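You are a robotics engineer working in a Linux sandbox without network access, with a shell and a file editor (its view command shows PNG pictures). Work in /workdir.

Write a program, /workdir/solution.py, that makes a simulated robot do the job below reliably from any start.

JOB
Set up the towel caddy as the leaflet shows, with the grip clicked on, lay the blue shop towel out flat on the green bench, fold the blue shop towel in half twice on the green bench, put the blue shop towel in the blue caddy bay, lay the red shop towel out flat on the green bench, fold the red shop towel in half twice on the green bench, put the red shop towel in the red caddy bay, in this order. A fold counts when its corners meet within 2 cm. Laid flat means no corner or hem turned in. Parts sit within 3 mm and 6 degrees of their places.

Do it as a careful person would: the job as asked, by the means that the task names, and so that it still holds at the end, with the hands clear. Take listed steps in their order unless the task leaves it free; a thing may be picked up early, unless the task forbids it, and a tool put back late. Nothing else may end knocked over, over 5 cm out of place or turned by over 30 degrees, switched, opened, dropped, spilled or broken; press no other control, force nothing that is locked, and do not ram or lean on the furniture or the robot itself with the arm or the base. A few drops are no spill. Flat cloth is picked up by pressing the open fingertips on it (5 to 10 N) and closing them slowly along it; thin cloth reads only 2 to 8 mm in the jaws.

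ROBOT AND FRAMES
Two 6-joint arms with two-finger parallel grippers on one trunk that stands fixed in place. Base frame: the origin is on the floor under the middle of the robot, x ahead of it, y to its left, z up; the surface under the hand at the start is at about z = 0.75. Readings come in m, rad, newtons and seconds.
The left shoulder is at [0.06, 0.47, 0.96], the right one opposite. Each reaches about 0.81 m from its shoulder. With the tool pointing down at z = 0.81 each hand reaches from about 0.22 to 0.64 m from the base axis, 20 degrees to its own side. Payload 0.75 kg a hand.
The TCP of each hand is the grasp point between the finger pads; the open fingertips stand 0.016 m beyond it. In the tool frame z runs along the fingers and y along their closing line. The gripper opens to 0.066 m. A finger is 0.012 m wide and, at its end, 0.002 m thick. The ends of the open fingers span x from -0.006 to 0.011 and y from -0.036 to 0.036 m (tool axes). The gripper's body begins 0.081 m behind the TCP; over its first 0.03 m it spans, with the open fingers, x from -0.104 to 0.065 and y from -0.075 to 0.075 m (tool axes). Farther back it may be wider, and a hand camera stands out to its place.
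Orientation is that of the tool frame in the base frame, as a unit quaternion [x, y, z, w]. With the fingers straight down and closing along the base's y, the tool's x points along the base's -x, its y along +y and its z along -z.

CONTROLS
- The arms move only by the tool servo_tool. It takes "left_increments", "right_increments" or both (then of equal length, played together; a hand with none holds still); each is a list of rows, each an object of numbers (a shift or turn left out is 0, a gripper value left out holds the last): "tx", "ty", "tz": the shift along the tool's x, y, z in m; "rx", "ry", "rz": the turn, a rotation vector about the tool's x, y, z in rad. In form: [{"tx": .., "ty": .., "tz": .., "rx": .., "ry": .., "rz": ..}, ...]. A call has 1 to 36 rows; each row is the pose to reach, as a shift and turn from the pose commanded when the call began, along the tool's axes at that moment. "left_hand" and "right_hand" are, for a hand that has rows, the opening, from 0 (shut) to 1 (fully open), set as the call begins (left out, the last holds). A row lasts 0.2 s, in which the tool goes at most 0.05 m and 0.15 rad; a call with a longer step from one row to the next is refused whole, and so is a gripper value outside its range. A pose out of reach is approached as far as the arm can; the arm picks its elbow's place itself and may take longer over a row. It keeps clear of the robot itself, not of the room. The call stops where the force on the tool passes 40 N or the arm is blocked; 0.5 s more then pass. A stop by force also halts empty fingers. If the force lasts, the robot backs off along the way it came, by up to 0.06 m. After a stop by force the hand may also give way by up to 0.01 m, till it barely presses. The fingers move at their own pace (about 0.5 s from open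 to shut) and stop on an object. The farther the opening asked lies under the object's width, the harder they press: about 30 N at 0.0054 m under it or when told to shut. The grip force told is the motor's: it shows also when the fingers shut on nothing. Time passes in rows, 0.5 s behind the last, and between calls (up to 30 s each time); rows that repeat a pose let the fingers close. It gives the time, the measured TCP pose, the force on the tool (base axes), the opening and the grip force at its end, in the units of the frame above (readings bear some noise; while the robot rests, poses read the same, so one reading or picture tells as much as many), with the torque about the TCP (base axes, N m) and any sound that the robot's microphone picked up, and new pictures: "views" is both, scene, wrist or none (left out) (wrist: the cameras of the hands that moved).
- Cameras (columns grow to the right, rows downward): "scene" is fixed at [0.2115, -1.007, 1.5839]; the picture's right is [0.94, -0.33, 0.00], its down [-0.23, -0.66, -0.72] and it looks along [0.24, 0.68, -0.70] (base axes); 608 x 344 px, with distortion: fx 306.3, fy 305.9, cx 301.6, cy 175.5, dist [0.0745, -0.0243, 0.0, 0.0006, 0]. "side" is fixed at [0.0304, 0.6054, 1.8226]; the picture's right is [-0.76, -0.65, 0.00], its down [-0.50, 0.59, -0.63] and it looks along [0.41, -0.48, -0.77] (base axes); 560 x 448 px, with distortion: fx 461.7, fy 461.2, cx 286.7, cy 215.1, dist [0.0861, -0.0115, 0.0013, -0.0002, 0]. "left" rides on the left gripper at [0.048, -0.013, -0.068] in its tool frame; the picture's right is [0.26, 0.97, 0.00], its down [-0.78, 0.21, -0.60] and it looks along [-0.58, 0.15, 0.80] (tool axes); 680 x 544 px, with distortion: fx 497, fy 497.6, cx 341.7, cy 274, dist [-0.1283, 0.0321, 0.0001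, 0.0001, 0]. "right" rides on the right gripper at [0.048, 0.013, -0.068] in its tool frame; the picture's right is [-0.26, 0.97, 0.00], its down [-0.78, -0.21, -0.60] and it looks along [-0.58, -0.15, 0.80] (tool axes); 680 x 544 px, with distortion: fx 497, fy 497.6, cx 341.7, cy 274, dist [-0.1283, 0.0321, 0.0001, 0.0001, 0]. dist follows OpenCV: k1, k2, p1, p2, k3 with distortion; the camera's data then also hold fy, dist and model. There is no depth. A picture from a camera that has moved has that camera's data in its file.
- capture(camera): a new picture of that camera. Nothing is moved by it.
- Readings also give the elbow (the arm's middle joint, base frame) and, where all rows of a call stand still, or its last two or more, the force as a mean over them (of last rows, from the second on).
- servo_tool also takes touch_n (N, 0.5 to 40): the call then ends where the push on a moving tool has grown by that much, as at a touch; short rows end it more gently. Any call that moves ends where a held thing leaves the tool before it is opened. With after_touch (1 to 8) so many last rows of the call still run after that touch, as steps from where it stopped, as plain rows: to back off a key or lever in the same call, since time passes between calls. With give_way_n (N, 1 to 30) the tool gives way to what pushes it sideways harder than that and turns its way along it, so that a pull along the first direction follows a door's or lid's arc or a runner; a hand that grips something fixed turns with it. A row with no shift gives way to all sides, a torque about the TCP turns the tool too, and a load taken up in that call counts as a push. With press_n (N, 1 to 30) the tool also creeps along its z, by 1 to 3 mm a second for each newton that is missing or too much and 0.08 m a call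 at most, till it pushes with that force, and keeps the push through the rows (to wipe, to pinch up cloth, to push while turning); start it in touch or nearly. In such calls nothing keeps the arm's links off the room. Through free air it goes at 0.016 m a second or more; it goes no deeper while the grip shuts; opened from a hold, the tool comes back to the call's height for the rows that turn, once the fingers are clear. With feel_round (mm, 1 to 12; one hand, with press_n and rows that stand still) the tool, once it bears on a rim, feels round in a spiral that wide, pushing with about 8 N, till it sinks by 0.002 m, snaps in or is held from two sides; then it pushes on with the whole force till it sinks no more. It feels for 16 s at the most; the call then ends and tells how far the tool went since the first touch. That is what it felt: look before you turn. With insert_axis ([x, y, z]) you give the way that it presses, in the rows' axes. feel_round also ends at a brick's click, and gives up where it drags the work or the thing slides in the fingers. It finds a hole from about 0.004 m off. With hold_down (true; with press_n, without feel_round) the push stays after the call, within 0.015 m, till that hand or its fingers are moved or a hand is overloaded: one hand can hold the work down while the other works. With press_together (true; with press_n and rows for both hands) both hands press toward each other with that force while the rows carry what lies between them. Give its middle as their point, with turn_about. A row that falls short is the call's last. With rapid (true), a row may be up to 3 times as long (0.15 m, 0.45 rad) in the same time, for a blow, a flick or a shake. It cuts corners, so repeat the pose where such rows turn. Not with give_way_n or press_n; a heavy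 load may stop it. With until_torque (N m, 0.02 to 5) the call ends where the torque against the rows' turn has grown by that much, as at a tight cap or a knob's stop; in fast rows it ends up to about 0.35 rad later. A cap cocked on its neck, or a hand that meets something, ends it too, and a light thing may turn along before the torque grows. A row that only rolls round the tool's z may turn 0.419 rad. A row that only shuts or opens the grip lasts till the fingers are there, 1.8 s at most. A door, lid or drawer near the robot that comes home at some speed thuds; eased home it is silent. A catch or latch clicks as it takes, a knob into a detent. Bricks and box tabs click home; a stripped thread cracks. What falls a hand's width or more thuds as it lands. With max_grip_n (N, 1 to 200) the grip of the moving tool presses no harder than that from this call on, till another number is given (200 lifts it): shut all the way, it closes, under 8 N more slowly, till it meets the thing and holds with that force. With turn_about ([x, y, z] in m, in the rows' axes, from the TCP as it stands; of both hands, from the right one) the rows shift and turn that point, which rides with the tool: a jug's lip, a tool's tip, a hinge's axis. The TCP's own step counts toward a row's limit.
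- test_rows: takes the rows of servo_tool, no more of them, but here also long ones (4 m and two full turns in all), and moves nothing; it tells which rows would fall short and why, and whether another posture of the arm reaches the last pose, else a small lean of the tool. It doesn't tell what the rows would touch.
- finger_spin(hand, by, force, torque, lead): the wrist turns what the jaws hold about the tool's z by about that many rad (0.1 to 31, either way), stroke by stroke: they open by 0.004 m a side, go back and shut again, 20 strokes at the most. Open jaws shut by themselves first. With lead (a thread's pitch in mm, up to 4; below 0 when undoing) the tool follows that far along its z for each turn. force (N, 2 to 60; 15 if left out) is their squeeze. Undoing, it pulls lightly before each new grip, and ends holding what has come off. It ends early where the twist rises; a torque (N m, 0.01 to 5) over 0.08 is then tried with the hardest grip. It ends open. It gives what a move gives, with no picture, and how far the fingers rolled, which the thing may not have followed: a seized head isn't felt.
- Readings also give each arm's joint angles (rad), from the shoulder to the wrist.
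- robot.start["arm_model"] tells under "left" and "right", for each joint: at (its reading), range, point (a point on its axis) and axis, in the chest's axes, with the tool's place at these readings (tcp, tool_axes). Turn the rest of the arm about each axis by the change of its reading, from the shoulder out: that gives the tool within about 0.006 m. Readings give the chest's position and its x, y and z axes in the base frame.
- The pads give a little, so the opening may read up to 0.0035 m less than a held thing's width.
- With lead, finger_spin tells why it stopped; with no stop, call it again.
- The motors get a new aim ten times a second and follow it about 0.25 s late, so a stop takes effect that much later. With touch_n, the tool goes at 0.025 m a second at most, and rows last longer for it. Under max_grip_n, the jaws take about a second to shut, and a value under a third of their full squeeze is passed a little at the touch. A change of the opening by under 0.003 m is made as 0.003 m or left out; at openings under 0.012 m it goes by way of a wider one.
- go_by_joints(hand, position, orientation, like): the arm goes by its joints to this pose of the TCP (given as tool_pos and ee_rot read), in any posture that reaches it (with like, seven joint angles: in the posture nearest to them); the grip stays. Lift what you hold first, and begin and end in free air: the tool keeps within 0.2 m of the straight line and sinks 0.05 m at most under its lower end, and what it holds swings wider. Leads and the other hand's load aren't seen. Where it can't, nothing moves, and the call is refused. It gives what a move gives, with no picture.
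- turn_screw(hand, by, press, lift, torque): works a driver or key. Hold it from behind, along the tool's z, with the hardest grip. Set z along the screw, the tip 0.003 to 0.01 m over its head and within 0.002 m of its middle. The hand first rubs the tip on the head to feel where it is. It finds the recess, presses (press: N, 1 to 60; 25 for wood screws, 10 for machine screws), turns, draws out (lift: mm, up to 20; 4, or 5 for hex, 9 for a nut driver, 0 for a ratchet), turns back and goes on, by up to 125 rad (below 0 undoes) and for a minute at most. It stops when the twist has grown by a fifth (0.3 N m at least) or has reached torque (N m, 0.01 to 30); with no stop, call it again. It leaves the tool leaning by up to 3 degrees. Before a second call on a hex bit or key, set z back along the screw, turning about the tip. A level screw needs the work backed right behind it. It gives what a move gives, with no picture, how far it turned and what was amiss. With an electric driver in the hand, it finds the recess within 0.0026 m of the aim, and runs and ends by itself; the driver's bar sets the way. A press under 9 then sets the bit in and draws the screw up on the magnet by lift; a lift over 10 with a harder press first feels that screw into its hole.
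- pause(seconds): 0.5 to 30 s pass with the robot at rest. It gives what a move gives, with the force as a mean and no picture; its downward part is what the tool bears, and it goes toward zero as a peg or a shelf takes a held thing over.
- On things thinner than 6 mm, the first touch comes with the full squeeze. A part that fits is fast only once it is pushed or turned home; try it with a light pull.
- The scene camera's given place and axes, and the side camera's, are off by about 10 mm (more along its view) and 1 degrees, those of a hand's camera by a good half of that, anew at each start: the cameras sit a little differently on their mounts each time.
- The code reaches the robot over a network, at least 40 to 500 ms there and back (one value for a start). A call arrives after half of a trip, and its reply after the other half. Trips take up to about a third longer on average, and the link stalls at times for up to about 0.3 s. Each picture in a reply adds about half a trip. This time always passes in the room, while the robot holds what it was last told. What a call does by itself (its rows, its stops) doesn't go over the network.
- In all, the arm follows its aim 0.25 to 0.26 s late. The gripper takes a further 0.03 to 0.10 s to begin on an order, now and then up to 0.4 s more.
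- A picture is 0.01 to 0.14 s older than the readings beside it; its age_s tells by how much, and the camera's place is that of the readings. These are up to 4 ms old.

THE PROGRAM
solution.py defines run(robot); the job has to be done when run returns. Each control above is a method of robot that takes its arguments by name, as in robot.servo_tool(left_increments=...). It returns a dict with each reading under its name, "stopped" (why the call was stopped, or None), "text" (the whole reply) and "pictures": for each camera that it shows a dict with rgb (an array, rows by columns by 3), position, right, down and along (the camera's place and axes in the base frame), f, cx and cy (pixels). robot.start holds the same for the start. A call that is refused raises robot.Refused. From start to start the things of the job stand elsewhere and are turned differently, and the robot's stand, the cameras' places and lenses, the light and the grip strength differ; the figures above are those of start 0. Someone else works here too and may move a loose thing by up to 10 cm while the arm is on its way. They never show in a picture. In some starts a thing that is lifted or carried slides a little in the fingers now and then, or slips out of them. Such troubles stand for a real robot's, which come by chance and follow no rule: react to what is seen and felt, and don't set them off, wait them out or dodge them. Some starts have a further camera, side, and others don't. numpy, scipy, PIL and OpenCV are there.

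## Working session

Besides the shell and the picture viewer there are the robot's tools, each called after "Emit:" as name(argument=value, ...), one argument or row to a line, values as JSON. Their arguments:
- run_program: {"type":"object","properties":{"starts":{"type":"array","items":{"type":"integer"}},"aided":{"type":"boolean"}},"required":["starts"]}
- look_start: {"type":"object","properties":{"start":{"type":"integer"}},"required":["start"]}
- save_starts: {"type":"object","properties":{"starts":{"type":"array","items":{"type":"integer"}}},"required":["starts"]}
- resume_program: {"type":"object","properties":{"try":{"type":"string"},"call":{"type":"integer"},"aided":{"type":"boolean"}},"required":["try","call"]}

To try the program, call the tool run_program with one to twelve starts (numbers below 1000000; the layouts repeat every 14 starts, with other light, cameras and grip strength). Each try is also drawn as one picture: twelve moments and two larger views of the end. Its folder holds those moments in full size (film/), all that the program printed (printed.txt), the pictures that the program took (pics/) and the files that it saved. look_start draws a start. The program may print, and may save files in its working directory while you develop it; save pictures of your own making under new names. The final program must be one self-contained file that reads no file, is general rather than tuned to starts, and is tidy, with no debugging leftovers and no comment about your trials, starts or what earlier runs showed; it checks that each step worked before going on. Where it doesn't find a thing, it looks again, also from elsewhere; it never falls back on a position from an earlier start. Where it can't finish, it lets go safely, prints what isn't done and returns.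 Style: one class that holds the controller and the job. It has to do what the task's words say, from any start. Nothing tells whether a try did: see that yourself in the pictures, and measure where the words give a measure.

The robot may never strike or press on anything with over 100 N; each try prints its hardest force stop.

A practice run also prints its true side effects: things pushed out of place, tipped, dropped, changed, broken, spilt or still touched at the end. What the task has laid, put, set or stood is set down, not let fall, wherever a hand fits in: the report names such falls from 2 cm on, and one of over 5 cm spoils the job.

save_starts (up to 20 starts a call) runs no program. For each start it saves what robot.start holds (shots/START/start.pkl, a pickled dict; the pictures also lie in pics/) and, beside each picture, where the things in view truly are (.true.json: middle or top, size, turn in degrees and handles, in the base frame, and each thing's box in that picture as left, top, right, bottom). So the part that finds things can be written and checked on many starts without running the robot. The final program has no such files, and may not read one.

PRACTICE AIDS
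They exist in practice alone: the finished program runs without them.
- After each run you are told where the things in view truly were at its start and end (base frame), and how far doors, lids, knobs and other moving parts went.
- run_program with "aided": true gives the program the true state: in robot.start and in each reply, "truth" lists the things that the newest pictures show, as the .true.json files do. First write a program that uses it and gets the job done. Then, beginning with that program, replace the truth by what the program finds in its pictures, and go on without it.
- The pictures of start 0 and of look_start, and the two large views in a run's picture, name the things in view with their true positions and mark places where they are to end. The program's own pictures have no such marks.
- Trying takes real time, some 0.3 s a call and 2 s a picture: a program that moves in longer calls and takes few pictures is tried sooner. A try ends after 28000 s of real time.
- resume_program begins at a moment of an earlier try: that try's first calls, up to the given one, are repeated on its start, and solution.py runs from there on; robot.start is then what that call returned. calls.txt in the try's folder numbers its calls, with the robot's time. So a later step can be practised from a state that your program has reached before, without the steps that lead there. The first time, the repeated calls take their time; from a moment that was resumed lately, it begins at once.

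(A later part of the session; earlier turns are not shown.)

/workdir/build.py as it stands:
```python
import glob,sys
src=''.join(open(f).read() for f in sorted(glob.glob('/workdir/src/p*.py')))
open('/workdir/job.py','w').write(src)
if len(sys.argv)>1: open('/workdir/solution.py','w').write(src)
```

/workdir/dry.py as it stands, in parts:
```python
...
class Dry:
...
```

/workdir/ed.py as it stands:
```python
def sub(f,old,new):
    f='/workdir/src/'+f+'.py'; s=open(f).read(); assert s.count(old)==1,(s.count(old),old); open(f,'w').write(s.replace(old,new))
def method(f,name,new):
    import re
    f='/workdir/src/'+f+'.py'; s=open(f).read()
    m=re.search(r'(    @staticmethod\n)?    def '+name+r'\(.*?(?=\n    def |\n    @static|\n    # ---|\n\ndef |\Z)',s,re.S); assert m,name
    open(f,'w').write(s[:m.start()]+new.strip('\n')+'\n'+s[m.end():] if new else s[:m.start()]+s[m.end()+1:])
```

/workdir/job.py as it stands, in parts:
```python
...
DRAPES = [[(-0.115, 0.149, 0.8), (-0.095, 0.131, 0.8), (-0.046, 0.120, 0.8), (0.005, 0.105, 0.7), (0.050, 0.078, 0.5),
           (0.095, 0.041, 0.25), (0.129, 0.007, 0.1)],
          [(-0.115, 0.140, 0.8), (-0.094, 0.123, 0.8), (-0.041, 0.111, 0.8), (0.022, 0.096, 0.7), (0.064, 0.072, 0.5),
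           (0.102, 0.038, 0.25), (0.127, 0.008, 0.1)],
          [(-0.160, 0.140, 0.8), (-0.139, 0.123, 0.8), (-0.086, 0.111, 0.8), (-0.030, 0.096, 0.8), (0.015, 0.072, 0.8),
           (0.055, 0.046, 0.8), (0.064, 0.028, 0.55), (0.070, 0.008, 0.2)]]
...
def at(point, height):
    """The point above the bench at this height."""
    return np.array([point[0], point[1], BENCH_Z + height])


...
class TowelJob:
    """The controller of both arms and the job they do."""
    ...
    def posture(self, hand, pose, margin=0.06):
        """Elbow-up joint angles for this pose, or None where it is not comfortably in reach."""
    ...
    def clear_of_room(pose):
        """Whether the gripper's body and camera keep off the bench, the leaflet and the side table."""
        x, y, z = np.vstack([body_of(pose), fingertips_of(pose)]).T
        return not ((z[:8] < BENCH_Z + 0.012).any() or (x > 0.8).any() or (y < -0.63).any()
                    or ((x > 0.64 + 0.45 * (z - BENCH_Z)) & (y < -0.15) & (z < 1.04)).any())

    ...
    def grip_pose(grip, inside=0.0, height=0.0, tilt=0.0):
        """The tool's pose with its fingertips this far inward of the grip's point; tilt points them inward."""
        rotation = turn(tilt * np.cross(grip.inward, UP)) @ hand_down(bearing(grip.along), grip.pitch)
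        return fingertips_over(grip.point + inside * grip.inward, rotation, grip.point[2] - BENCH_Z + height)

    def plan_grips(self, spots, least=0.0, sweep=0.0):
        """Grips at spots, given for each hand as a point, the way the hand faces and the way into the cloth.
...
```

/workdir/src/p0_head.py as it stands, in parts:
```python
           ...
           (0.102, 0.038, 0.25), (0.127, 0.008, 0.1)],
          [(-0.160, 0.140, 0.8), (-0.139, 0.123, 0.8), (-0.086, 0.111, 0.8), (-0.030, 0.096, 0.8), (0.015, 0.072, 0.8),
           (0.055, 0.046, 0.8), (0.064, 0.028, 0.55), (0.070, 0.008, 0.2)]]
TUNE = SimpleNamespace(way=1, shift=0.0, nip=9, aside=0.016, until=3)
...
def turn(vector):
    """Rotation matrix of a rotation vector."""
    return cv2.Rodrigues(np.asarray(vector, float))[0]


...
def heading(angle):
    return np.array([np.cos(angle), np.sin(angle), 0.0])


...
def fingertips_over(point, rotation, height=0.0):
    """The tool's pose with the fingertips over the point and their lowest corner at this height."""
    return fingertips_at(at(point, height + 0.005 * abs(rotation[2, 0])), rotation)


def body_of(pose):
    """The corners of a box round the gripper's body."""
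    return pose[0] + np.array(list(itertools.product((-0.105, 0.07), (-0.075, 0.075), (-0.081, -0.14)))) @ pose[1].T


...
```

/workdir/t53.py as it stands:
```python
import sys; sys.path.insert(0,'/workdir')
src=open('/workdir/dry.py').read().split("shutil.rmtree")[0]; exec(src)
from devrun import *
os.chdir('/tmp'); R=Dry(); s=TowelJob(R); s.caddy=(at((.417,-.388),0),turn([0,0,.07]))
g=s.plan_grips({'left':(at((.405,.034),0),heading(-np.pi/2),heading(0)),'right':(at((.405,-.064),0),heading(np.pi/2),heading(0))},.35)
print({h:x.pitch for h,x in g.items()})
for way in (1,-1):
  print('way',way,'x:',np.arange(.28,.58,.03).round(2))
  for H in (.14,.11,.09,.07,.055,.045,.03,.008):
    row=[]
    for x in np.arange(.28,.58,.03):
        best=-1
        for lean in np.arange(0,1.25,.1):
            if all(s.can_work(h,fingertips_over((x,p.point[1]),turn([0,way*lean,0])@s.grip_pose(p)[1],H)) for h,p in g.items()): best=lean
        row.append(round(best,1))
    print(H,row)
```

```bash
cd /workdir && sed -n 85,310p src/p7_towel.py
```

```text
    def grip_pose(grip, inside=0.0, height=0.0, tilt=0.0):
        """The tool's pose with its fingertips this far inward of the grip's point; tilt points them inward."""
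        rotation = turn(tilt * np.cross(grip.inward, UP)) @ hand_down(bearing(grip.along), grip.pitch)
        return fingertips_over(grip.point + inside * grip.inward, rotation, grip.point[2] - BENCH_Z + height)

    def plan_grips(self, spots, least=0.0, sweep=0.0):
        """Grips at spots, given for each hand as a point, the way the hand faces and the way into the cloth.

        Each hand leans as little as it may. None if the hands cannot be there together.
        """
        choices = [[grip for pitch in np.arange(least, 0.76, 0.05)
                    for grip in [SimpleNamespace(point=point, along=along, inward=inward, pitch=pitch)]
                    if all(self.can_work(hand, self.grip_pose(grip, *off)) for off in itertools.product({0, -sweep}, (0, 0.09)))]
                   for hand, (point, along, inward) in spots.items()]
        ways = np.array([heading(angle) for angle in np.arange(0, np.pi, 0.2)]).T
        for grips in sorted(itertools.product(*choices), key=lambda grips: sum(grip.pitch ** 2 for grip in grips)):
            spans = [body_of(self.grip_pose(grip)) @ ways for grip in grips]
            if len(grips) == 1 or (spans[0].min(0) - spans[1].max(0)).max() > 0.005:
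                return dict(zip(spots, grips))
        return None

    def plan_tow(self, routes):
        """The poses of shut fingertips that press on the cloth along routes of points, as far as they can go."""
        def spot(hand, point, swivel):
            shoulder = self.arms[hand].points[1]
            along = heading(bearing(point - shoulder) - np.sign(shoulder[1]) * swivel)
            return point + 0.005 * along, along, np.cross(UP, along)

        best = []
        for swivels in itertools.product((0.4, 0.0, 0.8), repeat=len(routes)):
            plans = (self.plan_grips({hand: spot(hand, *stop) for hand, *stop in zip(routes, stops, swivels)}, 0.25)
                     for stops in zip(*routes.values()) if min(stop[0] for stop in stops) > 0.26)
            best = max(best, list(itertools.takewhile(bool, plans)), key=len)
            if len(best) == min(map(len, routes.values())):
                break
        return {hand: [self.grip_pose(plan[hand]) for plan in best] for hand in routes} if len(best) > 1 else None

    def tow(self, towel, paths):
        """Draws the cloth along the bench under the fingertips; that leaves no crease. Returns the towel as it then lies."""
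        poses, place = {hand: path[0] for hand, path in paths.items()}, towel.centre
        if self.approach(towel, poses, 0.0):
            self.touch_down(poses, 5)
            self.move({hand: path[1:] for hand, path in paths.items()}, speed=0.1, rest=1, forces=dict.fromkeys(paths, -5 * UP))
            self.log("towed", [(gap(path[-1], self.pose(hand))[:3] * 1000, fingertips_of(path[-1]) * 1000) for hand, path in paths.items()])
            self.move({hand: self.pose(hand)[0] + 0.09 * UP for hand in paths})
            ends = np.mean([path[-1][0] for path in paths.values()], 0)
            place = ends + 0.08 * unit(towel.centre - ends)
        self.hold(list(paths), grip=dict.fromkeys(paths, 1.0))
        return self.find_towel(towel.colour, place)

    def pinch(self, towel, grips, bite, plies=1):
        """Pinches up so many plies at each grip; a hand that gets nothing tries again a little farther in.

        Tells whether every hand holds them and no more.
        """
        poses = {hand: self.grip_pose(grip, tilt=LEVEL * (plies == 2)) for hand, grip in grips.items()}
        if not self.approach(towel, poses, (NIP[0] if plies == 2 else bite) / JAW):
            return False
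        if plies == 2:
            self.crease(poses)
        for attempt in range(3):
            if attempt:
                self.move({hand: raised(pose, 0.02) for hand, pose in poses.items()}, 0.1)
            if attempt or plies == 2:
                self.hold(list(poses), grip=dict.fromkeys(poses, bite / JAW))
            self.touch_down(poses, 9 if plies == 2 else 7)
            if self.hold(list(poses), 2, grip=dict.fromkeys(poses, 0.0), max_grip_n=30):
                self.hold(list(poses), 2, grip=dict.fromkeys(poses, 0.0))
            self.log("pinched", [(gap(poses[hand], self.pose(hand))[:3] * 1000, self.width(hand), grips[hand].pitch) for hand in poses])
            poses = {hand: (pose[0] + 0.003 * (grips[hand].along + grips[hand].inward), pose[1])
                     for hand, pose in poses.items() if not self.holds_cloth(hand)}
            if not poses:
                return plies > 1 or max(map(self.width, grips)) < 0.005
        return False

    def crease(self, poses):
        """Nips a ridge into the strip under both hands, so that its two plies rise as one in the pinch that follows."""
        self.touch_down(poses, TUNE.nip)
        self.hold(HANDS, 2, grip=dict.fromkeys(HANDS, NIP[1] / JAW), max_grip_n=30)
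        self.mark("seed")
        self.follow({hand: [raised(pose, z) for z in (0, 0, 0.002, 0.008, 0.016, 0.02)] for hand, pose in poses.items()})

    def grips_across(self, towel, folds, way):
        """Grips for both hands on the line that halves the towel, or None."""
        (far_right, far_left, near_left, near_right), _ = self.square_of(towel, SIDE / (folds + 1))
        spots = []
        for side, far, near in ((-1, far_left, near_left), (1, far_right, near_right)):
            ahead = unit(far - near)
            inward = side * np.cross(UP, ahead)
            spot = (far + near) / 2 + 0.03 * inward
            before, behind, beside = (self.span_of(towel, spot, axis) for axis in (ahead, -ahead, -inward))
            creased = 2 * TUNE.shift if folds else -way * np.clip(SIDE - before - behind, 0, 0.008)
            spots.append(spot + (before - behind + creased) / 2 * ahead + (FOLD_INSET - beside) * inward)
            self.log("spans", before * 1000, behind * 1000, beside * 1000, spots[-1] * 1000)
        left, right = spots
        along = unit(right - left)
        ahead = np.cross(UP, along)
        return self.plan_grips({"left": (left, along, ahead), "right": (right, -along, ahead)}, 0.35)

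    def sweep(self, grips, widths, tilt, force):
        """Takes the pressed fingers through these widths: the inner one stands still at the grip's point,
        and the outer one sweeps over the cloth."""
        def poses(width):
            return {hand: self.grip_pose(grip, -width / 2, -width / 2 * np.sin(tilt), tilt)
                    for hand, grip in grips.items()}

        self.touch_down(poses(widths[0]), force)
        for width in widths[1:]:
            self.follow({hand: [pose] for hand, pose in poses(width).items()}, forces=dict.fromkeys(grips, -force * UP),
                        grip=dict.fromkeys(grips, width / JAW * (width > 0.011)), max_grip_n=30)
        self.hold(list(grips), 2)
        self.log("swept", [(gap(poses(widths[-1])[hand], self.pose(hand))[:3] * 1000, self.width(hand)) for hand in grips])

    def carry(self, routes, speed):
        """Moves held cloth; after a stop it goes on to the routes' ends. Tells whether every hand still holds it."""
        if self.move(routes, speed):
            self.move({hand: route[-1] for hand, route in routes.items()}, speed)
        return all(map(self.holds_cloth, routes))

    def choose_hem(self, towel, boldness=0.0, favoured=0):
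        """The two corners that most likely end one hem, the left hand's first, and whether that hem is to be
        the far one (1) or the near one (-1), of which one may be favoured. None if there are no such corners."""
        options = []
        for first, second in itertools.permutations(self.corners_of(towel)[:7], 2):
            side = self.side_of(towel, first.index, second.index)
            if 0.11 < side.span < SIDE + 0.015 and side.length < 1.1 * SIDE and max(first.doubt, second.doubt) < 3.3:
                way = 1 if side.outward[0] > -0.3 else -1
                doubt = (first.doubt + second.doubt + side.blur / 5 + 15 * side.bulge.max() - 33 * side.bulge.min()
                         - (0.3 * way + 2 * favoured) * side.outward[0] - 1.5 * side.span + boldness * self.chance.normal())
                options.append((doubt, (first, second)[::-way], way))
        options.sort(key=lambda option: option[0])
        self.log("pairs", [(o[0], o[1][0].point[:2], o[1][1].point[:2]) for o in options[:3]])
        return options[0][1:] if options else None

    @staticmethod
    def spot_on_hem(corner, other, side):
        """Where fingers close across the hem just inside a corner: the point, the way along the hem and the way
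        into the cloth. side tells which of the corner's legs leads to the other corner.

        A corner that is folded under the rest shows that hem as its other leg.
        """
        chord = bearing(other.point - corner.point)
        if corner.covered[side] > 0.015:
            along = corner.legs[-side]
            inward = -side * np.cross(UP, along)
            return corner.point + 0.005 * along + 0.009 * inward, along, inward
        along = heading(chord + np.clip(wrap(bearing(corner.legs[side]) - chord), -0.6, 0.6))
        point = corner.point + HEM_INSET * along
        along = heading(bearing(along) + np.clip(wrap(chord - bearing(along)), -0.35, 0.35))
        inward = side * np.cross(UP, along)
        return point + 0.012 * inward, along, inward

    def grips_on_hem(self, corners, way):
        """Grips at both ends of a hem, or None."""
        return self.plan_grips({hand: self.spot_on_hem(corner, other, side) for hand, corner, other, side
                                in zip(HANDS, corners, corners[::-1], (-way, way))}, 0.2)

    def stretch(self, towel, corners, way):
        """Tows the corners apart till their hem lies straight between the arms.

        Returns the towel as it then lies and the hem's ends; those are None if the corners did not come along.
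        """
        ends = [at((0.39 + 0.1 * way, WORK[1] + side * 0.127), 0) for side in (1, -1)]
        paths = self.plan_tow({hand: np.linspace(corner.point + 0.009 * corner.inward, end, 6)
                               for hand, corner, end in zip(HANDS, corners, ends)})
        if not paths:
            return self.slide_towel(towel, towel.centre, WORK, 0.0), None
        towel = self.tow(towel, paths)
        tips = [int(np.argmax(towel.outline @ (0.6 * way, side, 0) - 0.5 * np.linalg.norm(towel.outline - end, axis=1)))
                for side, end in zip((1, -1), ends)]
        misses = np.linalg.norm(towel.outline[tips] - ends, axis=1)
        self.log("stretched", len(paths["left"]), misses * 1000, towel.outline[tips] * 1000)
        return towel, self.corners_of(towel, tips) if misses.max() < 0.05 else None

    def tease(self, towel, corners):
        """Draws out the first of these corners that a hand can reach. Returns the towel as it then lies."""
        for corner in corners:
            route = corner.point + np.outer([0.009, -0.02, -0.05], corner.inward)
            ahead = np.linalg.norm(towel.points - corner.point + 0.04 * corner.inward, axis=2) < 0.025
            if towel.ground[ahead].mean() > 0.85 and route[0][0] > 0.26:
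                for hand in HANDS[::1 if corner.point[1] > WORK[1] else -1]:
                    paths = self.plan_tow({hand: route})
                    if paths:
                        return self.tow(towel, paths)
        return towel

    def lay_out(self, grips, way):
        """Lifts the held hem till the towel hangs, draws it taut and lays it down away from the robot (way 1)
        or toward it (-1)."""
        def route(stops, half):
            pitch = 0.2 + 7 * max(0.0, 0.1 - half) * (len(grips) - 1)
            return {hand: [fingertips_over((x, WORK[1] + side * half),
                                           turn([0, -far * (way < 0), 0]) @ hand_down(-side * np.pi / 2, pitch + 0.5 * far),
                                           height)
                           for run, height in stops for x in [WORK[0] + way * run]
                           for far in [np.clip(x - 0.35, 0, 1) * (0.3 + 7 * height)]]
                    for hand in grips for side in [1 if hand == "left" else -1]}

        widest = (SIDE / 2 - HEM_INSET - 0.001) * (len(grips) - 1)
        half = min(self.half_span(grips), widest)
        start = {hand: self.pose(hand) for hand in grips}
        if not self.carry({hand: [raised(pose, 0.07)] for hand, pose in start.items()}, 0.1):
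            self.log("lost early", [self.width(hand) for hand in grips])
            self.move({hand: raised(pose, 0.006) for hand, pose in start.items()}, 0.1)
            return
        self.carry(route(LIFT[:1], half), 0.2)
        while half < widest and half - self.half_span(grips) < 0.004:
            half = min(half + 0.006, widest)
            self.follow({hand: stops * 2 for hand, stops in route(LIFT[:1], half).items()})
            self.log("taut", half * 1000, self.half_span(grips) * 1000)
        half = min(half, self.half_span(grips) + 0.003)
        self.carry(route(LIFT[1:], half), 0.2)
        self.log("hanging", half * 1000, [self.width(hand) for hand in grips])
        self.hold(list(grips), 3)
        self.carry(route(LAY, half), 0.15)
        self.laid = way * heading(0.0)

    def grip_in_caddy(self, towel):
        """A grip in the middle of a towel that lies in or on the caddy, away from the walls. None if it lies clear."""
        u, v, _ = np.moveaxis(np.abs((towel.points - self.caddy[0]) @ self.caddy[1]), 2, 0)
        beyond = np.maximum(u - CADDY_U, v - CADDY_V)
        if (towel.inner & (beyond < -0.01)).sum() < 2500:
            return None
        free = (beyond < -0.035) & (u > 0.08) | (beyond > 0.03)
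        k = np.unravel_index(np.argmax(ndimage.distance_transform_edt(towel.inner) * free), free.shape)
        along, inward, _ = self.caddy[1].T
```

```bash
cd /workdir && python3 t53.py; python3 dry2.py "TUNE.way=-1" | grep -n "lean\|STATE\|grips" | head -60; cat devrun.py | head -120
```

```text
{'left': 0.5499999999999999, 'right': 0.5499999999999999}
way 1 x: [0.28 0.31 0.34 0.37 0.4  0.43 0.46 0.49 0.52 0.55]
0.14 [1.2, 1.2, 1.2, 1.2, 0.9, 0.6, 0.4, 0.2, 0.1, -1]
0.11 [1.2, 1.2, 1.2, 1.2, 0.9, 0.7, 0.5, 0.3, 0.1, -1]
0.09 [1.2, 1.2, 1.2, 1.1, 0.9, 0.7, 0.5, 0.3, 0.1, -1]
0.07 [1.2, 1.2, 1.2, 1.0, 0.9, 0.7, 0.5, 0.3, 0.1, 0.0]
0.055 [1.0, 1.0, 1.0, 1.0, 0.8, 0.7, 0.5, 0.3, 0.1, 0.0]
0.045 [0.9, 0.9, 0.9, 0.9, 0.8, 0.6, 0.5, 0.3, 0.1, 0.0]
0.03 [0.7, 0.7, 0.7, 0.7, 0.7, 0.6, 0.5, 0.3, 0.1, 0.0]
0.008 [0.5, 0.5, 0.5, 0.5, 0.5, 0.5, 0.4, 0.3, 0.1, -1]
way -1 x: [0.28 0.31 0.34 0.37 0.4  0.43 0.46 0.49 0.52 0.55]
0.14 [0.2, 0.3, 0.4, 1.2, 1.2, 1.2, 1.2, 1.2, 1.2, 1.2]
0.11 [0.2, 0.3, 0.3, 1.2, 1.2, 1.2, 1.2, 1.2, 1.2, 1.2]
0.09 [0.2, 0.2, 0.2, 1.2, 1.2, 1.2, 1.2, 1.2, 1.2, 1.2]
0.07 [0.1, 0.2, 0.2, 1.2, 1.2, 1.2, 1.2, 1.2, 1.2, 1.2]
0.055 [0.1, 0.1, 0.2, 1.0, 1.0, 1.0, 1.0, 1.0, 1.0, 1.0]
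0.045 [0.1, 0.1, 0.2, 0.9, 0.9, 0.9, 0.9, 0.9, 0.9, 0.5]
0.03 [0.1, 0.1, 0.6, 0.7, 0.7, 0.3, 0.3, 0.4, 0.4, 0.5]
0.008 [0.0, 0.1, 0.1, 0.2, 0.2, 0.3, 0.3, 0.4, 0.4, 0.5]
2:[13 14s] STATE blue None
14:[59 79s] STATE blue 0
29:[143 180s] STATE blue 0
32:[143 180s] lean 0.8
33:[143 180s] lean 0.8
34:[143 180s] lean 0.8
35:[143 180s] lean 0.7
36:[143 180s] lean 0.5
37:[143 180s] lean 0.25
38:[143 180s] lean 0.1
42:[175 226s] STATE blue 1
45:[190 247s] STATE blue 1
48:[190 247s] lean 0.6
49:[190 247s] lean 0.6
50:[190 247s] lean 0.5
51:[190 247s] lean 0.8
52:[190 247s] lean 0.8
53:[190 247s] lean 0.2
54:[190 247s] lean 0.15
55:[190 247s] lean 0.1
59:[219 290s] STATE blue 2
63:[235 311s] STATE blue 2
import sys,pickle,time,os; sys.path.insert(0,'/workdir')
from job import *
del run
import job
np.set_printoptions(linewidth=200,suppress=True,precision=4,legacy='1.25')
r=np.radians
SKIP=('left_','right_','chest','time_s','stops so','left joints allow','right joints allow')
class Counting:
    """robot proxy that counts calls"""
    def __init__(s,robot,n=0): s._r=robot; s.n=n; s.start=robot.start; s.Refused=robot.Refused; s.truth=None; s.t=0
    def __getattr__(s,k):
        f=getattr(s._r,k)
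        def g(*a,**kw):
            s.n+=1; o=f(*a,**kw)
            if o.get('truth'): s.truth=o['truth']
            s.t=o.get('time_s',s.t)
            odd=[l[:400] for l in o.get('text','').split('\n') if l and not l.startswith(SKIP)]
            if odd and k not in ('capture','test_rows'): print(f'[{s.n}] TEXT',odd,file=open('log.txt','a'))
            return o
        return g
def tidy(x):
    if isinstance(x,np.ndarray): return tidy(x.tolist())
    if isinstance(x,(list,tuple)): return [tidy(y) for y in x]
    if isinstance(x,dict): return {k:tidy(y) for k,y in x.items()}
    if isinstance(x,(float,np.floating)): return float(f'{x:.3g}') if abs(x)<1 and abs(x)>=5e-4 else round(float(x),1)
    return x
class Dev(TowelJob):
    def log(s,*a):
        with open('log.txt','a') as f: print(f'[{s.robot.n} {s.robot.t:.0f}s]',*map(tidy,a),file=f)
    def save(s,name):
        d={k:v for k,v in s.__dict__.items() if k not in ('robot','state')}
        pickle.dump((d,s.robot.n),open(name+'.pkl','wb')); s.log('saved',name,'call',s.robot.n,time.strftime('%H:%M:%S'))
    @classmethod
    def load(c,robot,f):
        d,n=pickle.load(open(f,'rb')); s=c.__new__(c); s.chance=np.random.default_rng(0); s.__dict__.update(d); s.robot=Counting(robot,n); s.state=robot.start; return s
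    def follow(s,paths,*a,**k):
        o=super().follow(paths,*a,**k)
        m={h:gap(p[-1],s.pose(h)) for h,p in paths.items()}
        if o or any(np.abs(x[:3]).max()>.005 for x in m.values()): s.log('MISS',o,{h:(x[:3]*1000).round().tolist() for h,x in m.items()})
        return o
    def rel(s,pose):
        p=compose(invert(s.caddy),pose); return (p[0]*1000).round(1).tolist(),np.degrees(turn_of(p[1])).round(1).tolist()
    def txt(s): return txt(s)
    def seen(s,towel,views):
        t=s.robot.truth and s.true(towel.colour+' shop towel'); q=s.quad_of(towel)
        s.log('SEEN',towel.colour,'area',towel.area/SIDE**2,'sides',(q.sides*1000).round().astype(int),'curl',(q.curls*1000).round().astype(int),'bend',(q.bends*1000).round().astype(int),
              'TRUE',t and ((np.array(t['own_corners'])*1000-[0,0,750]).round().astype(int),t['lies_open'],t['top_z'],'maxd',round(1000*max(np.linalg.norm(np.subtract(a,b)) for a in t['own_corners'] for b in t['own_corners']))))
        cv2.imwrite(f'o_{s.robot.n:03d}.png',draw_towel(s,towel,views,t)); return towel
    def truth(s,tag):
        if not s.robot.truth: return
        s.robot.capture(camera='side' if s.has_side else 'scene')
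        c=getattr(s,'colour','blue'); t=s.true(c+' shop towel')
        if t:
            C=np.array(t['own_corners'])*1000-[0,0,750]
            s.log('TRUE',tag,C.round().astype(int),t['lies_open'],t['top_z'],'maxd',round(max(np.linalg.norm(a-b) for a in C for b in C)))
    has_side=False
    def find_towel(s,c,*a): s.colour=c; return super().find_towel(c,*a)
    def mark(s,part): s.save(getattr(part,'name',part).replace(' ','_'))
    def look(s,hand):
        v=super().look(hand); os.makedirs('views',exist_ok=True)
        pickle.dump((strip(v),s.caddy,getattr(s,'held',None),s.robot.truth),open(f'views/{s.robot.n:03d}.pkl','wb')); return v
    def true(s,name):
        T=s.robot.truth; T=T['things'] if isinstance(T,dict) else T
        for t in T:
            if t['name']==name: return t
import traceback
def guarded(f):
    def run(robot):
        try: f(robot)
        except Exception:
            open('log.txt','a').write(traceback.format_exc()); print('FAILED see log')
    return run
def tw(s,c='blue',cam='side'):
    o=s.robot.capture(camera=cam); t=s.true(c+' shop towel')
    s.log(c,t and (t['own_corners'],t['lies_open'],t['top_z'])); return t
def tip_pose(point,R,h=0.0):
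    return (at(point,h)-R@[0.0039,0,0.0155],R)
def pinch(s,grips,opening=0.5,force=7,**kw):
    s.move({h:(p[0]+0.03*UP,p[1]) for h,p in grips.items()},grip={h:opening for h in grips})
    paths={h:[(p[0]+z*UP,p[1]) for z in (0.018,0.008,0.002,0,0,0,0)] for h,p in grips.items()}
    s.follow(paths,forces={h:np.outer([0,0,0,.4,.8,1,1],-force*UP) for h in grips})
    for h in grips: s.log(h,'pressed',gap(grips[h],s.pose(h))*1000,s.state[h+'_contact_force'])
    s.hold(list(grips),1,grip={h:0 for h in grips},**kw)
    for h in grips: s.log(h,'shut',gap(grips[h],s.pose(h))*1000,s.width(h),s.state[h+'_gripper_force'])
def ortho(views,centre,half=0.24,step=0.0008,h=0.001):
    G=grid(np.array(centre[:2])-half,np.array(centre[:2])+half,step,h); acc=0; w=0
    for v in views:
        px=pixels_of(v,G); m=(sample(v.masks['seen'],px)>0.99)*(1.0 if v is views[0] else 1e-3)+1e-7; acc=acc+sample(v.rgb,px)*m[...,None]; w=w+m
    return np.ascontiguousarray(np.clip(acc/w[...,None],0,255).astype(np.uint8)[::-1,::-1,::-1])
def snap(s,hand,centre,c='blue',d=0.42,half=0.24,two=False):
    centre=at(centre,0); V=[]
    for spin in (3,-1.5 if hand=='right' else 1.5)[:1+two]:
        s.jump(hand,s.vantage(hand,centre,d,(0,0),spin)); V.append(s.look(hand))
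    step=half/300; im=ortho(V,centre,half,step); t=s.robot.truth and s.true(c+' shop towel')
    if t:
        s.log(c,t['own_corners'],t['lies_open'],t['top_z'])
        for k,p in enumerate(t['own_corners']):
            u=(int((centre[1]+half-p[1])/step),int((centre[0]+half-p[0])/step)); cv2.circle(im,u,3,(0,255,255),1); cv2.putText(im,str(k),(u[0]+6,u[1]),0,0.4,(0,255,255))
    cv2.imwrite(f'o_{s.robot.n:03d}.png',im); return t
def corners(s,c='blue'):
    C=np.array(s.true(c+' shop towel')['own_corners']); C[:,2]=.75; return C
def two(x,z,half,yc=0.0,lean=0,pitch=10):
    """both hands holding a hem along y, closing along x; lean>0: fingers point to +x. x,z are of the fingertips"""
    out={}
    for h,sd in (('left',1),('right',-1)):
        R=turn([0,-r(lean),0])@hand_down(-sd*np.pi/2,r(pitch)); out[h]=tip_pose([x,yc+sd*half],R,z)
    return out
def seq(*L): return {h:[l[h] for l in L] for h in L[0]}
def hemgrips(A,B,inward,inset=0.016,w=0.03,out=0.004,pitch=10):
    """A left corner, B right corner"""
    G={}; e=unit(B-A); n=np.cross(UP,e); n*=np.sign(n@inward)
    for h,P,d in (('left',A,e),('right',B,-e)):
        G[h]=tip_pose(P+d*inset+n*(w/2-out),hand_down(bearing(d),r(pitch)))
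    return G
def scoop(s,h,edge_pt,n,R0,w=0.036,out=0.008,tilt=0,force=4,steps=4,still=1.0,log=True):
    """edge_pt on the hem, n inward. R0 vertical hand with tool y along +-n. tilt>0: fingers point inward."""
    R=turn(np.cross(n,UP)*r(tilt))@R0; y=R[:,1]*np.sign(R[:,1]@n)
    def at_width(wk):
        outer=at(edge_pt,0)+n*(-out+(w-wk)*(0.5+0.5*still)*np.cos(r(tilt)))
        return (outer+y*wk/2-R@[.0039,0,.0155]+UP*.002*np.sin(r(tilt)),R)
```

```bash
cd /workdir && cat src/p2_motion.py src/p1_init.py
```

```text
    # ------------------------------------------------------------------ kinematics

    def make_arm(self, hand):
        start = self.robot.start
        model = start["arm_model"][hand]
        chest, axes = np.array(start["chest position"]), np.array(start["chest axes"]).T
        limits = np.array(model["range"])[JOINTS]
        tool = Rotation.from_matrix(axes @ np.array(model["tool_axes"]).T).as_matrix()
        return SimpleNamespace(
            home=np.array(model["at"])[JOINTS], low=limits[:, 0], high=limits[:, 1],
            points=chest + np.array(model["point"])[JOINTS] @ axes.T,
            axes=unit(np.array(model["axis"])[JOINTS] @ axes.T),
            tool=(chest + axes @ np.array(model["tcp"]), tool),
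            offset=np.zeros(6), base=(np.zeros(3), np.eye(3)), way=np.zeros(6), opening=1.0, lost=True)

    def forward(self, hand, q):
        """The tool's pose and Jacobian at these joint angles."""
        arm = self.arms[hand]
        (shift, rotation), axes, points = arm.base, [], []
        for axis, point, angle in zip(arm.axes, arm.points, q - arm.home):
            axes.append(rotation @ axis)
            points.append(rotation @ point + shift)
            rotation = rotation @ turn(axis * angle)
            shift = points[-1] - rotation @ point
        pose = compose((shift, rotation), arm.tool)
        axes = np.array(axes)
        return pose, np.vstack([np.cross(axes, pose[0] - np.array(points)).T, axes.T])

    def inverse(self, hand, pose, seed):
        """Joint angles near the seed for this pose, and how far they miss it."""
        q = np.array(seed, float)
        for _ in range(40):
            now, jacobian = self.forward(hand, q)
            miss = gap(now, pose)
            if np.abs(miss).max() < 1e-5:
                break
            step = np.linalg.solve(jacobian.T @ jacobian + 1e-5 * np.eye(6), jacobian.T @ miss)
            q += step * min(1.0, 0.4 / np.abs(step).max())
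        return q, np.abs(miss).max()

    def posture(self, hand, pose, margin=0.06):
        """Elbow-up joint angles for this pose, or None where it is not comfortably in reach."""
        arm = self.arms[hand]
        side = np.sign(arm.axes[0][2])
        wrist = pose[0] - 0.2 * pose[1][:, 2] - arm.points[1]
        if np.linalg.norm(wrist) > 0.6 - margin / 8:
            return None
        azimuth = bearing(wrist)
        roll = wrap(azimuth - bearing(turn([0, 0, -np.pi / 2]) @ pose[1][:, 1]))
        q, miss = self.inverse(hand, pose, [side * azimuth, 0.3, 1.6, 0.0, 1.3, side * roll])
        inside = (q > arm.low + margin).all() and (q < arm.high - margin).all()
        return q if miss < 1e-4 and inside and q[4] > 0.25 else None

    def read_pose(self, hand):
        rotation = Rotation.from_quat(self.state[hand + "_ee_rot"]).as_matrix()
        return compose(self.arms[hand].base, (np.array(self.state[hand + "_tool_pos"]), rotation))

    def joints(self, hand):
        """The true joint angles: the motors' readings plus their calibrated offsets."""
        seed = np.array(self.state[hand + "_joint angles"])[JOINTS]
        return self.inverse(hand, self.read_pose(hand), seed)[0] + self.arms[hand].offset

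    def pose(self, hand):
        return self.forward(hand, self.joints(hand))[0]

    def width(self, hand):
        return self.state[hand + "_gripper_width"]

    # ---------------------------------------------------------------------- motion

    @staticmethod
    def lag(q, way):
        """How far each joint rests from its command after moving that way (sag and friction)."""
        upper, fore, tool = np.sin([q[1] + 0.197, q[1] + q[2], q[1] + q[2] + q[4]])
        rising = [-2.8, -13.8 + 8.9 * upper + 13.5 * fore + 4.9 * tool, -1.0, -2.3, -4.6, -2.9]
        falling = [2.8, 9.5 + 26.4 * upper + 19.2 * fore + 5.1 * tool, 14.5, 2.3, 3.0, 2.9]
        return (np.array(rising) * (1 + way) + np.array(falling) * (1 - way)) / 2000

    def commands(self, hand, path, forces):
        """Poses to command so that the soft arm follows the path and pushes with the forces."""
        arm = self.arms[hand]
        q = anchor = self.joints(hand)
        way, poses = arm.way.copy(), []
        for pose, force in zip(path, forces):
            q, miss = self.inverse(hand, pose, q)
            if miss > 1e-3 or (q < arm.low).any() or (q > arm.high).any():
                raise JobError(f"the {hand} hand cannot reach {np.round(pose[0], 2)}")
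            moved = np.abs(q - anchor) > 0.0008
            way[moved], anchor = np.sign(q - anchor)[moved], np.where(moved, q, anchor)
            bend = self.forward(hand, q)[1][:3].T @ force / STIFFNESS
            poses.append(self.forward(hand, q - arm.offset - self.lag(q, way) + bend)[0])
        return poses, way

    def servo(self, commands, grip=None, **options):
        """Plays commanded poses, as many for each hand. Returns why it stopped early, if it did."""
        queue = [{hand: self.arms[hand].command for hand in commands}]
        for poses in zip(*commands.values()):
            last, row = queue[-1], dict(zip(commands, poses))
            steps = [gap(last[hand], row[hand]) for hand in commands]
            parts = int(max(max(np.linalg.norm(s[:3]) / ROW_SHIFT, np.linalg.norm(s[3:]) / ROW_TURN)
                            for s in steps) / (2.9 if options.get("rapid") else 1)) + 1
            queue += [{hand: blend(last[hand], row[hand], k / parts) for hand in commands}
                      for k in range(1, parts + 1)]
        for first in range(1, len(queue), MAX_ROWS):
            rows, call = queue[first:first + MAX_ROWS], dict(options)
            for hand in commands:
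                arm = self.arms[hand]
                shifts = [compose(invert(arm.command), row[hand]) for row in rows]
                call[hand + "_increments"] = [
                    dict(zip(("tx", "ty", "tz", "rx", "ry", "rz"), map(float, (*p, *turn_of(r)))))
                    for p, r in shifts]
                if grip and hand in grip:
                    call[hand + "_hand"] = arm.opening = float(np.clip(grip[hand], 0, 1))
            self.state = self.robot.servo_tool(**call)
            for hand in commands:
                self.arms[hand].command = rows[-1][hand]
            stopped = self.state["stopped"] or next(
                (news for news in ("out of reach", "commanded pose") if news in self.state["text"]), None)
            if stopped:
                for arm in self.arms.values():
                    arm.lost = True
                return stopped
        return None

    def jump(self, hand, pose, q=None):
        """Goes by the joints through free air; this also makes the commanded pose known again."""
        arm = self.arms[hand]
        q = self.posture(hand, pose, 0.02) if q is None else q
        if q is None:
            raise JobError(f"the {hand} hand cannot reach {np.round(pose[0], 2)}")
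        way = q - self.joints(hand)
        way = np.sign(way) * (np.abs(way) > 0.003)
        motors = q - arm.offset - self.lag(q, way)
        command = self.forward(hand, motors)[0]
        position, rotation = compose(invert(arm.base), command)
        self.state = self.robot.go_by_joints(
            hand=hand, position=position.tolist(), orientation=Rotation.from_matrix(rotation).as_quat().tolist(),
            like=np.insert(motors, 2, 0.0).tolist())
        arm.command, arm.goal, arm.way, arm.lost = command, pose, way, False

    def try_jump(self, hand, pose):
        """Jumps to the pose if there is a way, and tells whether there was."""
        try:
            self.jump(hand, pose)
        except (JobError, self.robot.Refused):
            return False
        return True

    def follow(self, paths, grip=None, forces=None, **options):
        """Follows one pose a row with each hand. Returns why it stopped early, if it did."""
        commands = {}
        for hand, path in paths.items():
            arm = self.arms[hand]
            if arm.lost:
                self.jump(hand, self.pose(hand), self.joints(hand))
            push = (forces or {}).get(hand, np.zeros(3))
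            commands[hand], arm.way = self.commands(hand, path, np.broadcast_to(push, (len(path), 3)))
            arm.goal = path[-1]
        return self.servo(commands, grip, **options)

    def move(self, routes, speed=0.2, rest=0, **options):
        """Eases each hand through its waypoints (poses, or points at the same orientation)."""
        legs = {}
        for hand, route in routes.items():
            legs[hand] = [self.pose(hand)]
            facing = self.arms[hand].goal[1]
            for stop in route if isinstance(route, list) else [route]:
                facing = stop[1] if isinstance(stop, tuple) else facing
                legs[hand].append(stop if isinstance(stop, tuple) else (np.array(stop, float), facing))
        times = np.max([[max(np.linalg.norm(step[:3]) / speed, np.linalg.norm(step[3:]) / 0.62, 0.01)
                         for step in map(gap, leg[:-1], leg[1:])] for leg in legs.values()], axis=0)
        marks = np.r_[0, np.cumsum(times)]
        count = int(np.ceil(marks[-1] / ROW_TIME)) + 1
        pace = np.minimum(1, np.minimum(np.arange(count) + 0.6, np.arange(count, 0, -1) - 0.4))
        places = np.interp(np.cumsum(pace) / pace.sum() * marks[-1], marks, np.arange(len(marks)))
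        paths = {hand: [blend(leg[k], leg[k + 1], place - k)
                        for place in places for k in [min(int(place), len(leg) - 2)]] + [leg[-1]] * rest
                 for hand, leg in legs.items()}
        return self.follow(paths, **options)

    def hold(self, hands, rows=1, **options):
        """Keeps the commanded poses for some rows, as while the fingers move."""
        return self.servo({hand: [self.arms[hand].command] * rows for hand in hands}, **options)


def project(view, camera, points):
    """Pixels of points, for the view's lens at this camera pose."""
    local = (np.reshape(points, (-1, 3)) - camera[0]) @ camera[1]
    x, y = local[:, :2].T / np.maximum(local[:, 2], 1e-3)
    r2 = np.minimum(x * x + y * y, 2.0)
    k1, k2, p1, p2 = view.dist[:4]
    radial = 1 + k1 * r2 + k2 * r2 * r2
    bent = np.c_[x * radial + 2 * p1 * x * y + p2 * (r2 + 2 * x * x),
                 y * radial + p1 * (r2 + 2 * y * y) + 2 * p2 * x * y]
    return bent * view.lens.diagonal()[:2] + view.lens[:2, 2]


def rays(view, pixels):
    """World directions of pixels."""
    flat = cv2.undistortPoints(np.reshape(pixels, (-1, 1, 2)).astype(float), view.lens, view.dist)[:, 0]
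    return np.c_[flat, np.ones(len(flat))] @ view.camera[1].T


def on_level(view, pixels, height):
    """Where pixels lie if they are at this height over the bench."""
    way = rays(view, pixels)
    return view.camera[0] + way * ((BENCH_Z + height - view.camera[0][2]) / way[:, 2:])


def sample(image, pixels):
    """The values of an image or a mask at pixels (a two-dimensional array of them), zero outside."""
    pixels = pixels.astype(np.float32)
    values = cv2.remap(image, pixels[..., 0], pixels[..., 1], cv2.INTER_LINEAR, borderValue=0)
    return values / np.float32(255 if image.ndim == 2 else 1)


def grid(low, high, step, height=0.0):
    """Points over the bench: rows run along x, columns along y."""
    x, y = np.meshgrid(np.arange(low[0], high[0], step), np.arange(low[1], high[1], step), indexing="ij")
    return np.dstack([x, y, np.full_like(x, BENCH_Z + height)])


def pixels_of(view, points):
    """The pixels of a grid of world points; those behind the camera lie far outside."""
    pixels = project(view, view.camera, points).reshape(*points.shape[:-1], 2)
    local = (points - view.camera[0]) @ view.camera[1]
    pixels[np.linalg.norm(local[..., :2], axis=-1) > 1.3 * local[..., 2]] = -100
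    return pixels


def largest_contour(mask):
    contours = cv2.findContours(mask, cv2.RETR_EXTERNAL, cv2.CHAIN_APPROX_NONE)[0]
    return max(contours, key=cv2.contourArea, default=np.zeros((1, 1, 2), np.int32))


def chroma(rgb, blur=0.8):
    """Log red/green, log blue/green and brightness."""
    image = cv2.GaussianBlur(rgb.astype(np.float32), (0, 0), blur) + 2
    return np.log(image[..., 0] / image[..., 1]), np.log(image[..., 2] / image[..., 1]), image.max(2)


def edge(start, end, outward, inside, outside, spacing=0.004):
    """A straight edge of a model, between two kinds of colour."""
    start, end = np.array(start, float), np.array(end, float)
    length = np.linalg.norm(end - start)
    along = np.linspace(0.0015, length - 0.0015, max(3, int(length / spacing)))
    return SimpleNamespace(points=start + along[:, None] * unit(end - start), tangent=unit(end - start),
                           outward=np.array(outward, float), inside=inside, outside=outside)


class TowelJob:
    """The controller of both arms and the job they do."""

    def __init__(self, robot):
        self.robot = robot
        self.state = robot.start
        self.arms = {hand: self.make_arm(hand) for hand in HANDS}
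        for hand, arm in self.arms.items():
            picture = robot.start["pictures"][hand]
            arm.command = arm.goal = self.read_pose(hand)
            arm.mount = arm.read_mount = compose(invert(arm.goal), self.read_camera(picture))
            arm.gains = self.white_balance(picture["rgb"])
        self.caddy = self.held = None
        self.laid = heading(0.0)         # toward the edge by which the towel was last laid down
        self.chance = np.random.default_rng(0)
```

```bash
cd /workdir && cat > e78b.py <<'E'
from ed import *
sub('p0_head','''[(-0.160, 0.140, 0.8), (-0.139, 0.123, 0.8), (-0.086, 0.111, 0.8), (-0.030, 0.096, 0.8), (0.015, 0.072, 0.8),
           (0.055, 0.046, 0.8), (0.064, 0.028, 0.55), (0.070, 0.008, 0.2)]]''','''[(-0.175, 0.140, 0.8), (-0.154, 0.123, 0.8), (-0.101, 0.111, 0.8), (-0.050, 0.096, 0.8), (-0.015, 0.072, 0.8),
           (0.020, 0.046, 0.8), (0.030, 0.028, 0.55), (0.036, 0.008, 0.2)]]''')
E
PYTHONPATH=. python3 e78b.py && python3 build.py && python3 dry2.py "TUNE.way=-1" | grep -n "lean\|spans" | tail -12
cat > t54.py <<'E'
import sys; sys.path.insert(0,'/workdir')
src=open('/workdir/dry.py').read().split("shutil.rmtree")[0]; exec(src)
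from devrun import *
os.chdir('/tmp'); R=Dry(); s=TowelJob(R); s.caddy=(at((.417,-.388),0),turn([0,0,.07]))
for x0 in (.36,.405,.45):
  g=s.plan_grips({'left':(at((x0,.034),0),heading(-np.pi/2),heading(0)),'right':(at((x0,-.064),0),heading(np.pi/2),heading(0))},.35)
  print(x0,{h:x.pitch for h,x in g.items()})
  for run,H,lean in DRAPES[2]:
    for h,p in g.items():
        pose=fingertips_over((.395-run,p.point[1]),turn([0,-lean,0])@s.grip_pose(p)[1],H)
        print(run,h,s.clear_of_room(pose),round(body_of(pose)[:,0].min(),3),s.posture(h,pose))
print(s.arms['left'].low,s.arms['left'].high)
E
python3 t54.py | tail -36; grep -n "def clear_of_room" -A14 src/*.py
```

```text
37:[143 180s] lean 0.25
38:[143 180s] lean 0.1
46:[190 247s] spans 137.4 137.4 30.0 [404.9, 30.6, 750.0]
47:[190 247s] spans 137.5 137.5 30.0 [404.8, -60.4, 750.0]
48:[190 247s] lean 0.7
49:[190 247s] lean 0.6
50:[190 247s] lean 0.5
51:[190 247s] lean 0.4
52:[190 247s] lean 0.8
53:[190 247s] lean 0.8
54:[190 247s] lean 0.15
55:[190 247s] lean 0.2
0.036 right True 0.248 None
0.405 {'left': 0.5499999999999999, 'right': 0.5499999999999999}
-0.175 left True 0.382 None
-0.175 right True 0.382 None
-0.154 left True 0.361 None
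-0.154 right True 0.361 None
-0.101 left True 0.308 None
-0.101 right True 0.308 None
-0.05 left True 0.257 None
-0.05 right True 0.257 None
-0.015 left True 0.222 [ 0.9847  0.5369  1.9296 -2.3807  0.3267  1.4739]
-0.015 right True 0.222 [ 0.9401  0.4877  2.0326 -2.5717  0.3519  1.6379]
0.02 left True 0.187 [ 1.0628  0.572   2.0014 -2.4142  0.4363  1.5785]
0.02 right True 0.187 [ 1.0214  0.5272  2.1065 -2.5607  0.4707  1.7009]
0.03 left True 0.202 None
0.03 right True 0.202 None
0.036 left True 0.248 [ 0.8948  0.62    1.8097  0.8894  0.2528 -1.5511]
0.036 right True 0.248 None
0.45 {'left': 0.5499999999999999, 'right': 0.5499999999999999}
-0.175 left True 0.382 None
-0.175 right True 0.382 None
-0.154 left True 0.361 None
-0.154 right True 0.361 None
-0.101 left True 0.308 None
-0.101 right True 0.308 None
-0.05 left True 0.257 None
-0.05 right True 0.257 None
-0.015 left True 0.222 [ 0.9847  0.5369  1.9296 -2.3807  0.3267  1.4739]
-0.015 right True 0.222 [ 0.9401  0.4877  2.0326 -2.5717  0.3519  1.6379]
0.02 left True 0.187 [ 1.0628  0.572   2.0014 -2.4142  0.4363  1.5785]
0.02 right True 0.187 [ 1.0214  0.5272  2.1065 -2.5607  0.4707  1.7009]
0.03 left True 0.202 None
0.03 right True 0.202 None
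0.036 left True 0.248 [ 0.8948  0.62    1.8097  0.8894  0.2528 -1.5511]
0.036 right True 0.248 None
[-3.0543 -1.8151  0.0349 -3.0543 -1.8326 -3.0543] [3.0543 1.2217 3.1067 3.0543 2.1991 3.0543]
src/p3_vision.py:85:    def clear_of_room(pose):
src/p3_vision.py-86-        """Whether the gripper's body and camera keep off the bench, the leaflet and the side table."""
src/p3_vision.py-87-        x, y, z = np.vstack([body_of(pose), fingertips_of(pose)]).T
src/p3_vision.py-88-        return not ((z[:8] < BENCH_Z + 0.012).any() or (x > 0.8).any() or (y < -0.63).any()
src/p3_vision.py-89-                    or ((x > 0.64 + 0.45 * (z - BENCH_Z)) & (y < -0.15) & (z < 1.04)).any())
src/p3_vision.py-90-
src/p3_vision.py-91-    @staticmethod
src/p3_vision.py-92-    def trace(view, camera, line, reach):
src/p3_vision.py-93-        """Seeks a model edge across its projection. Returns its points, their pixels and normals."""
src/p3_vision.py-94-        pixels = project(view, camera, line.points)
src/p3_vision.py-95-        tangent = unit(project(view, camera, line.points + 1e-3 * line.tangent) - pixels)
src/p3_vision.py-96-        normal = tangent[:, ::-1] * [-1, 1]
src/p3_vision.py-97-        normal *= np.sign(((project(view, camera, line.points + 1e-3 * line.outward) - pixels)
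src/p3_vision.py-98-                           * normal).sum(1))[:, None]
src/p3_vision.py-99-        steps = np.arange(-reach - 5, reach + 5.1, 0.5)
```

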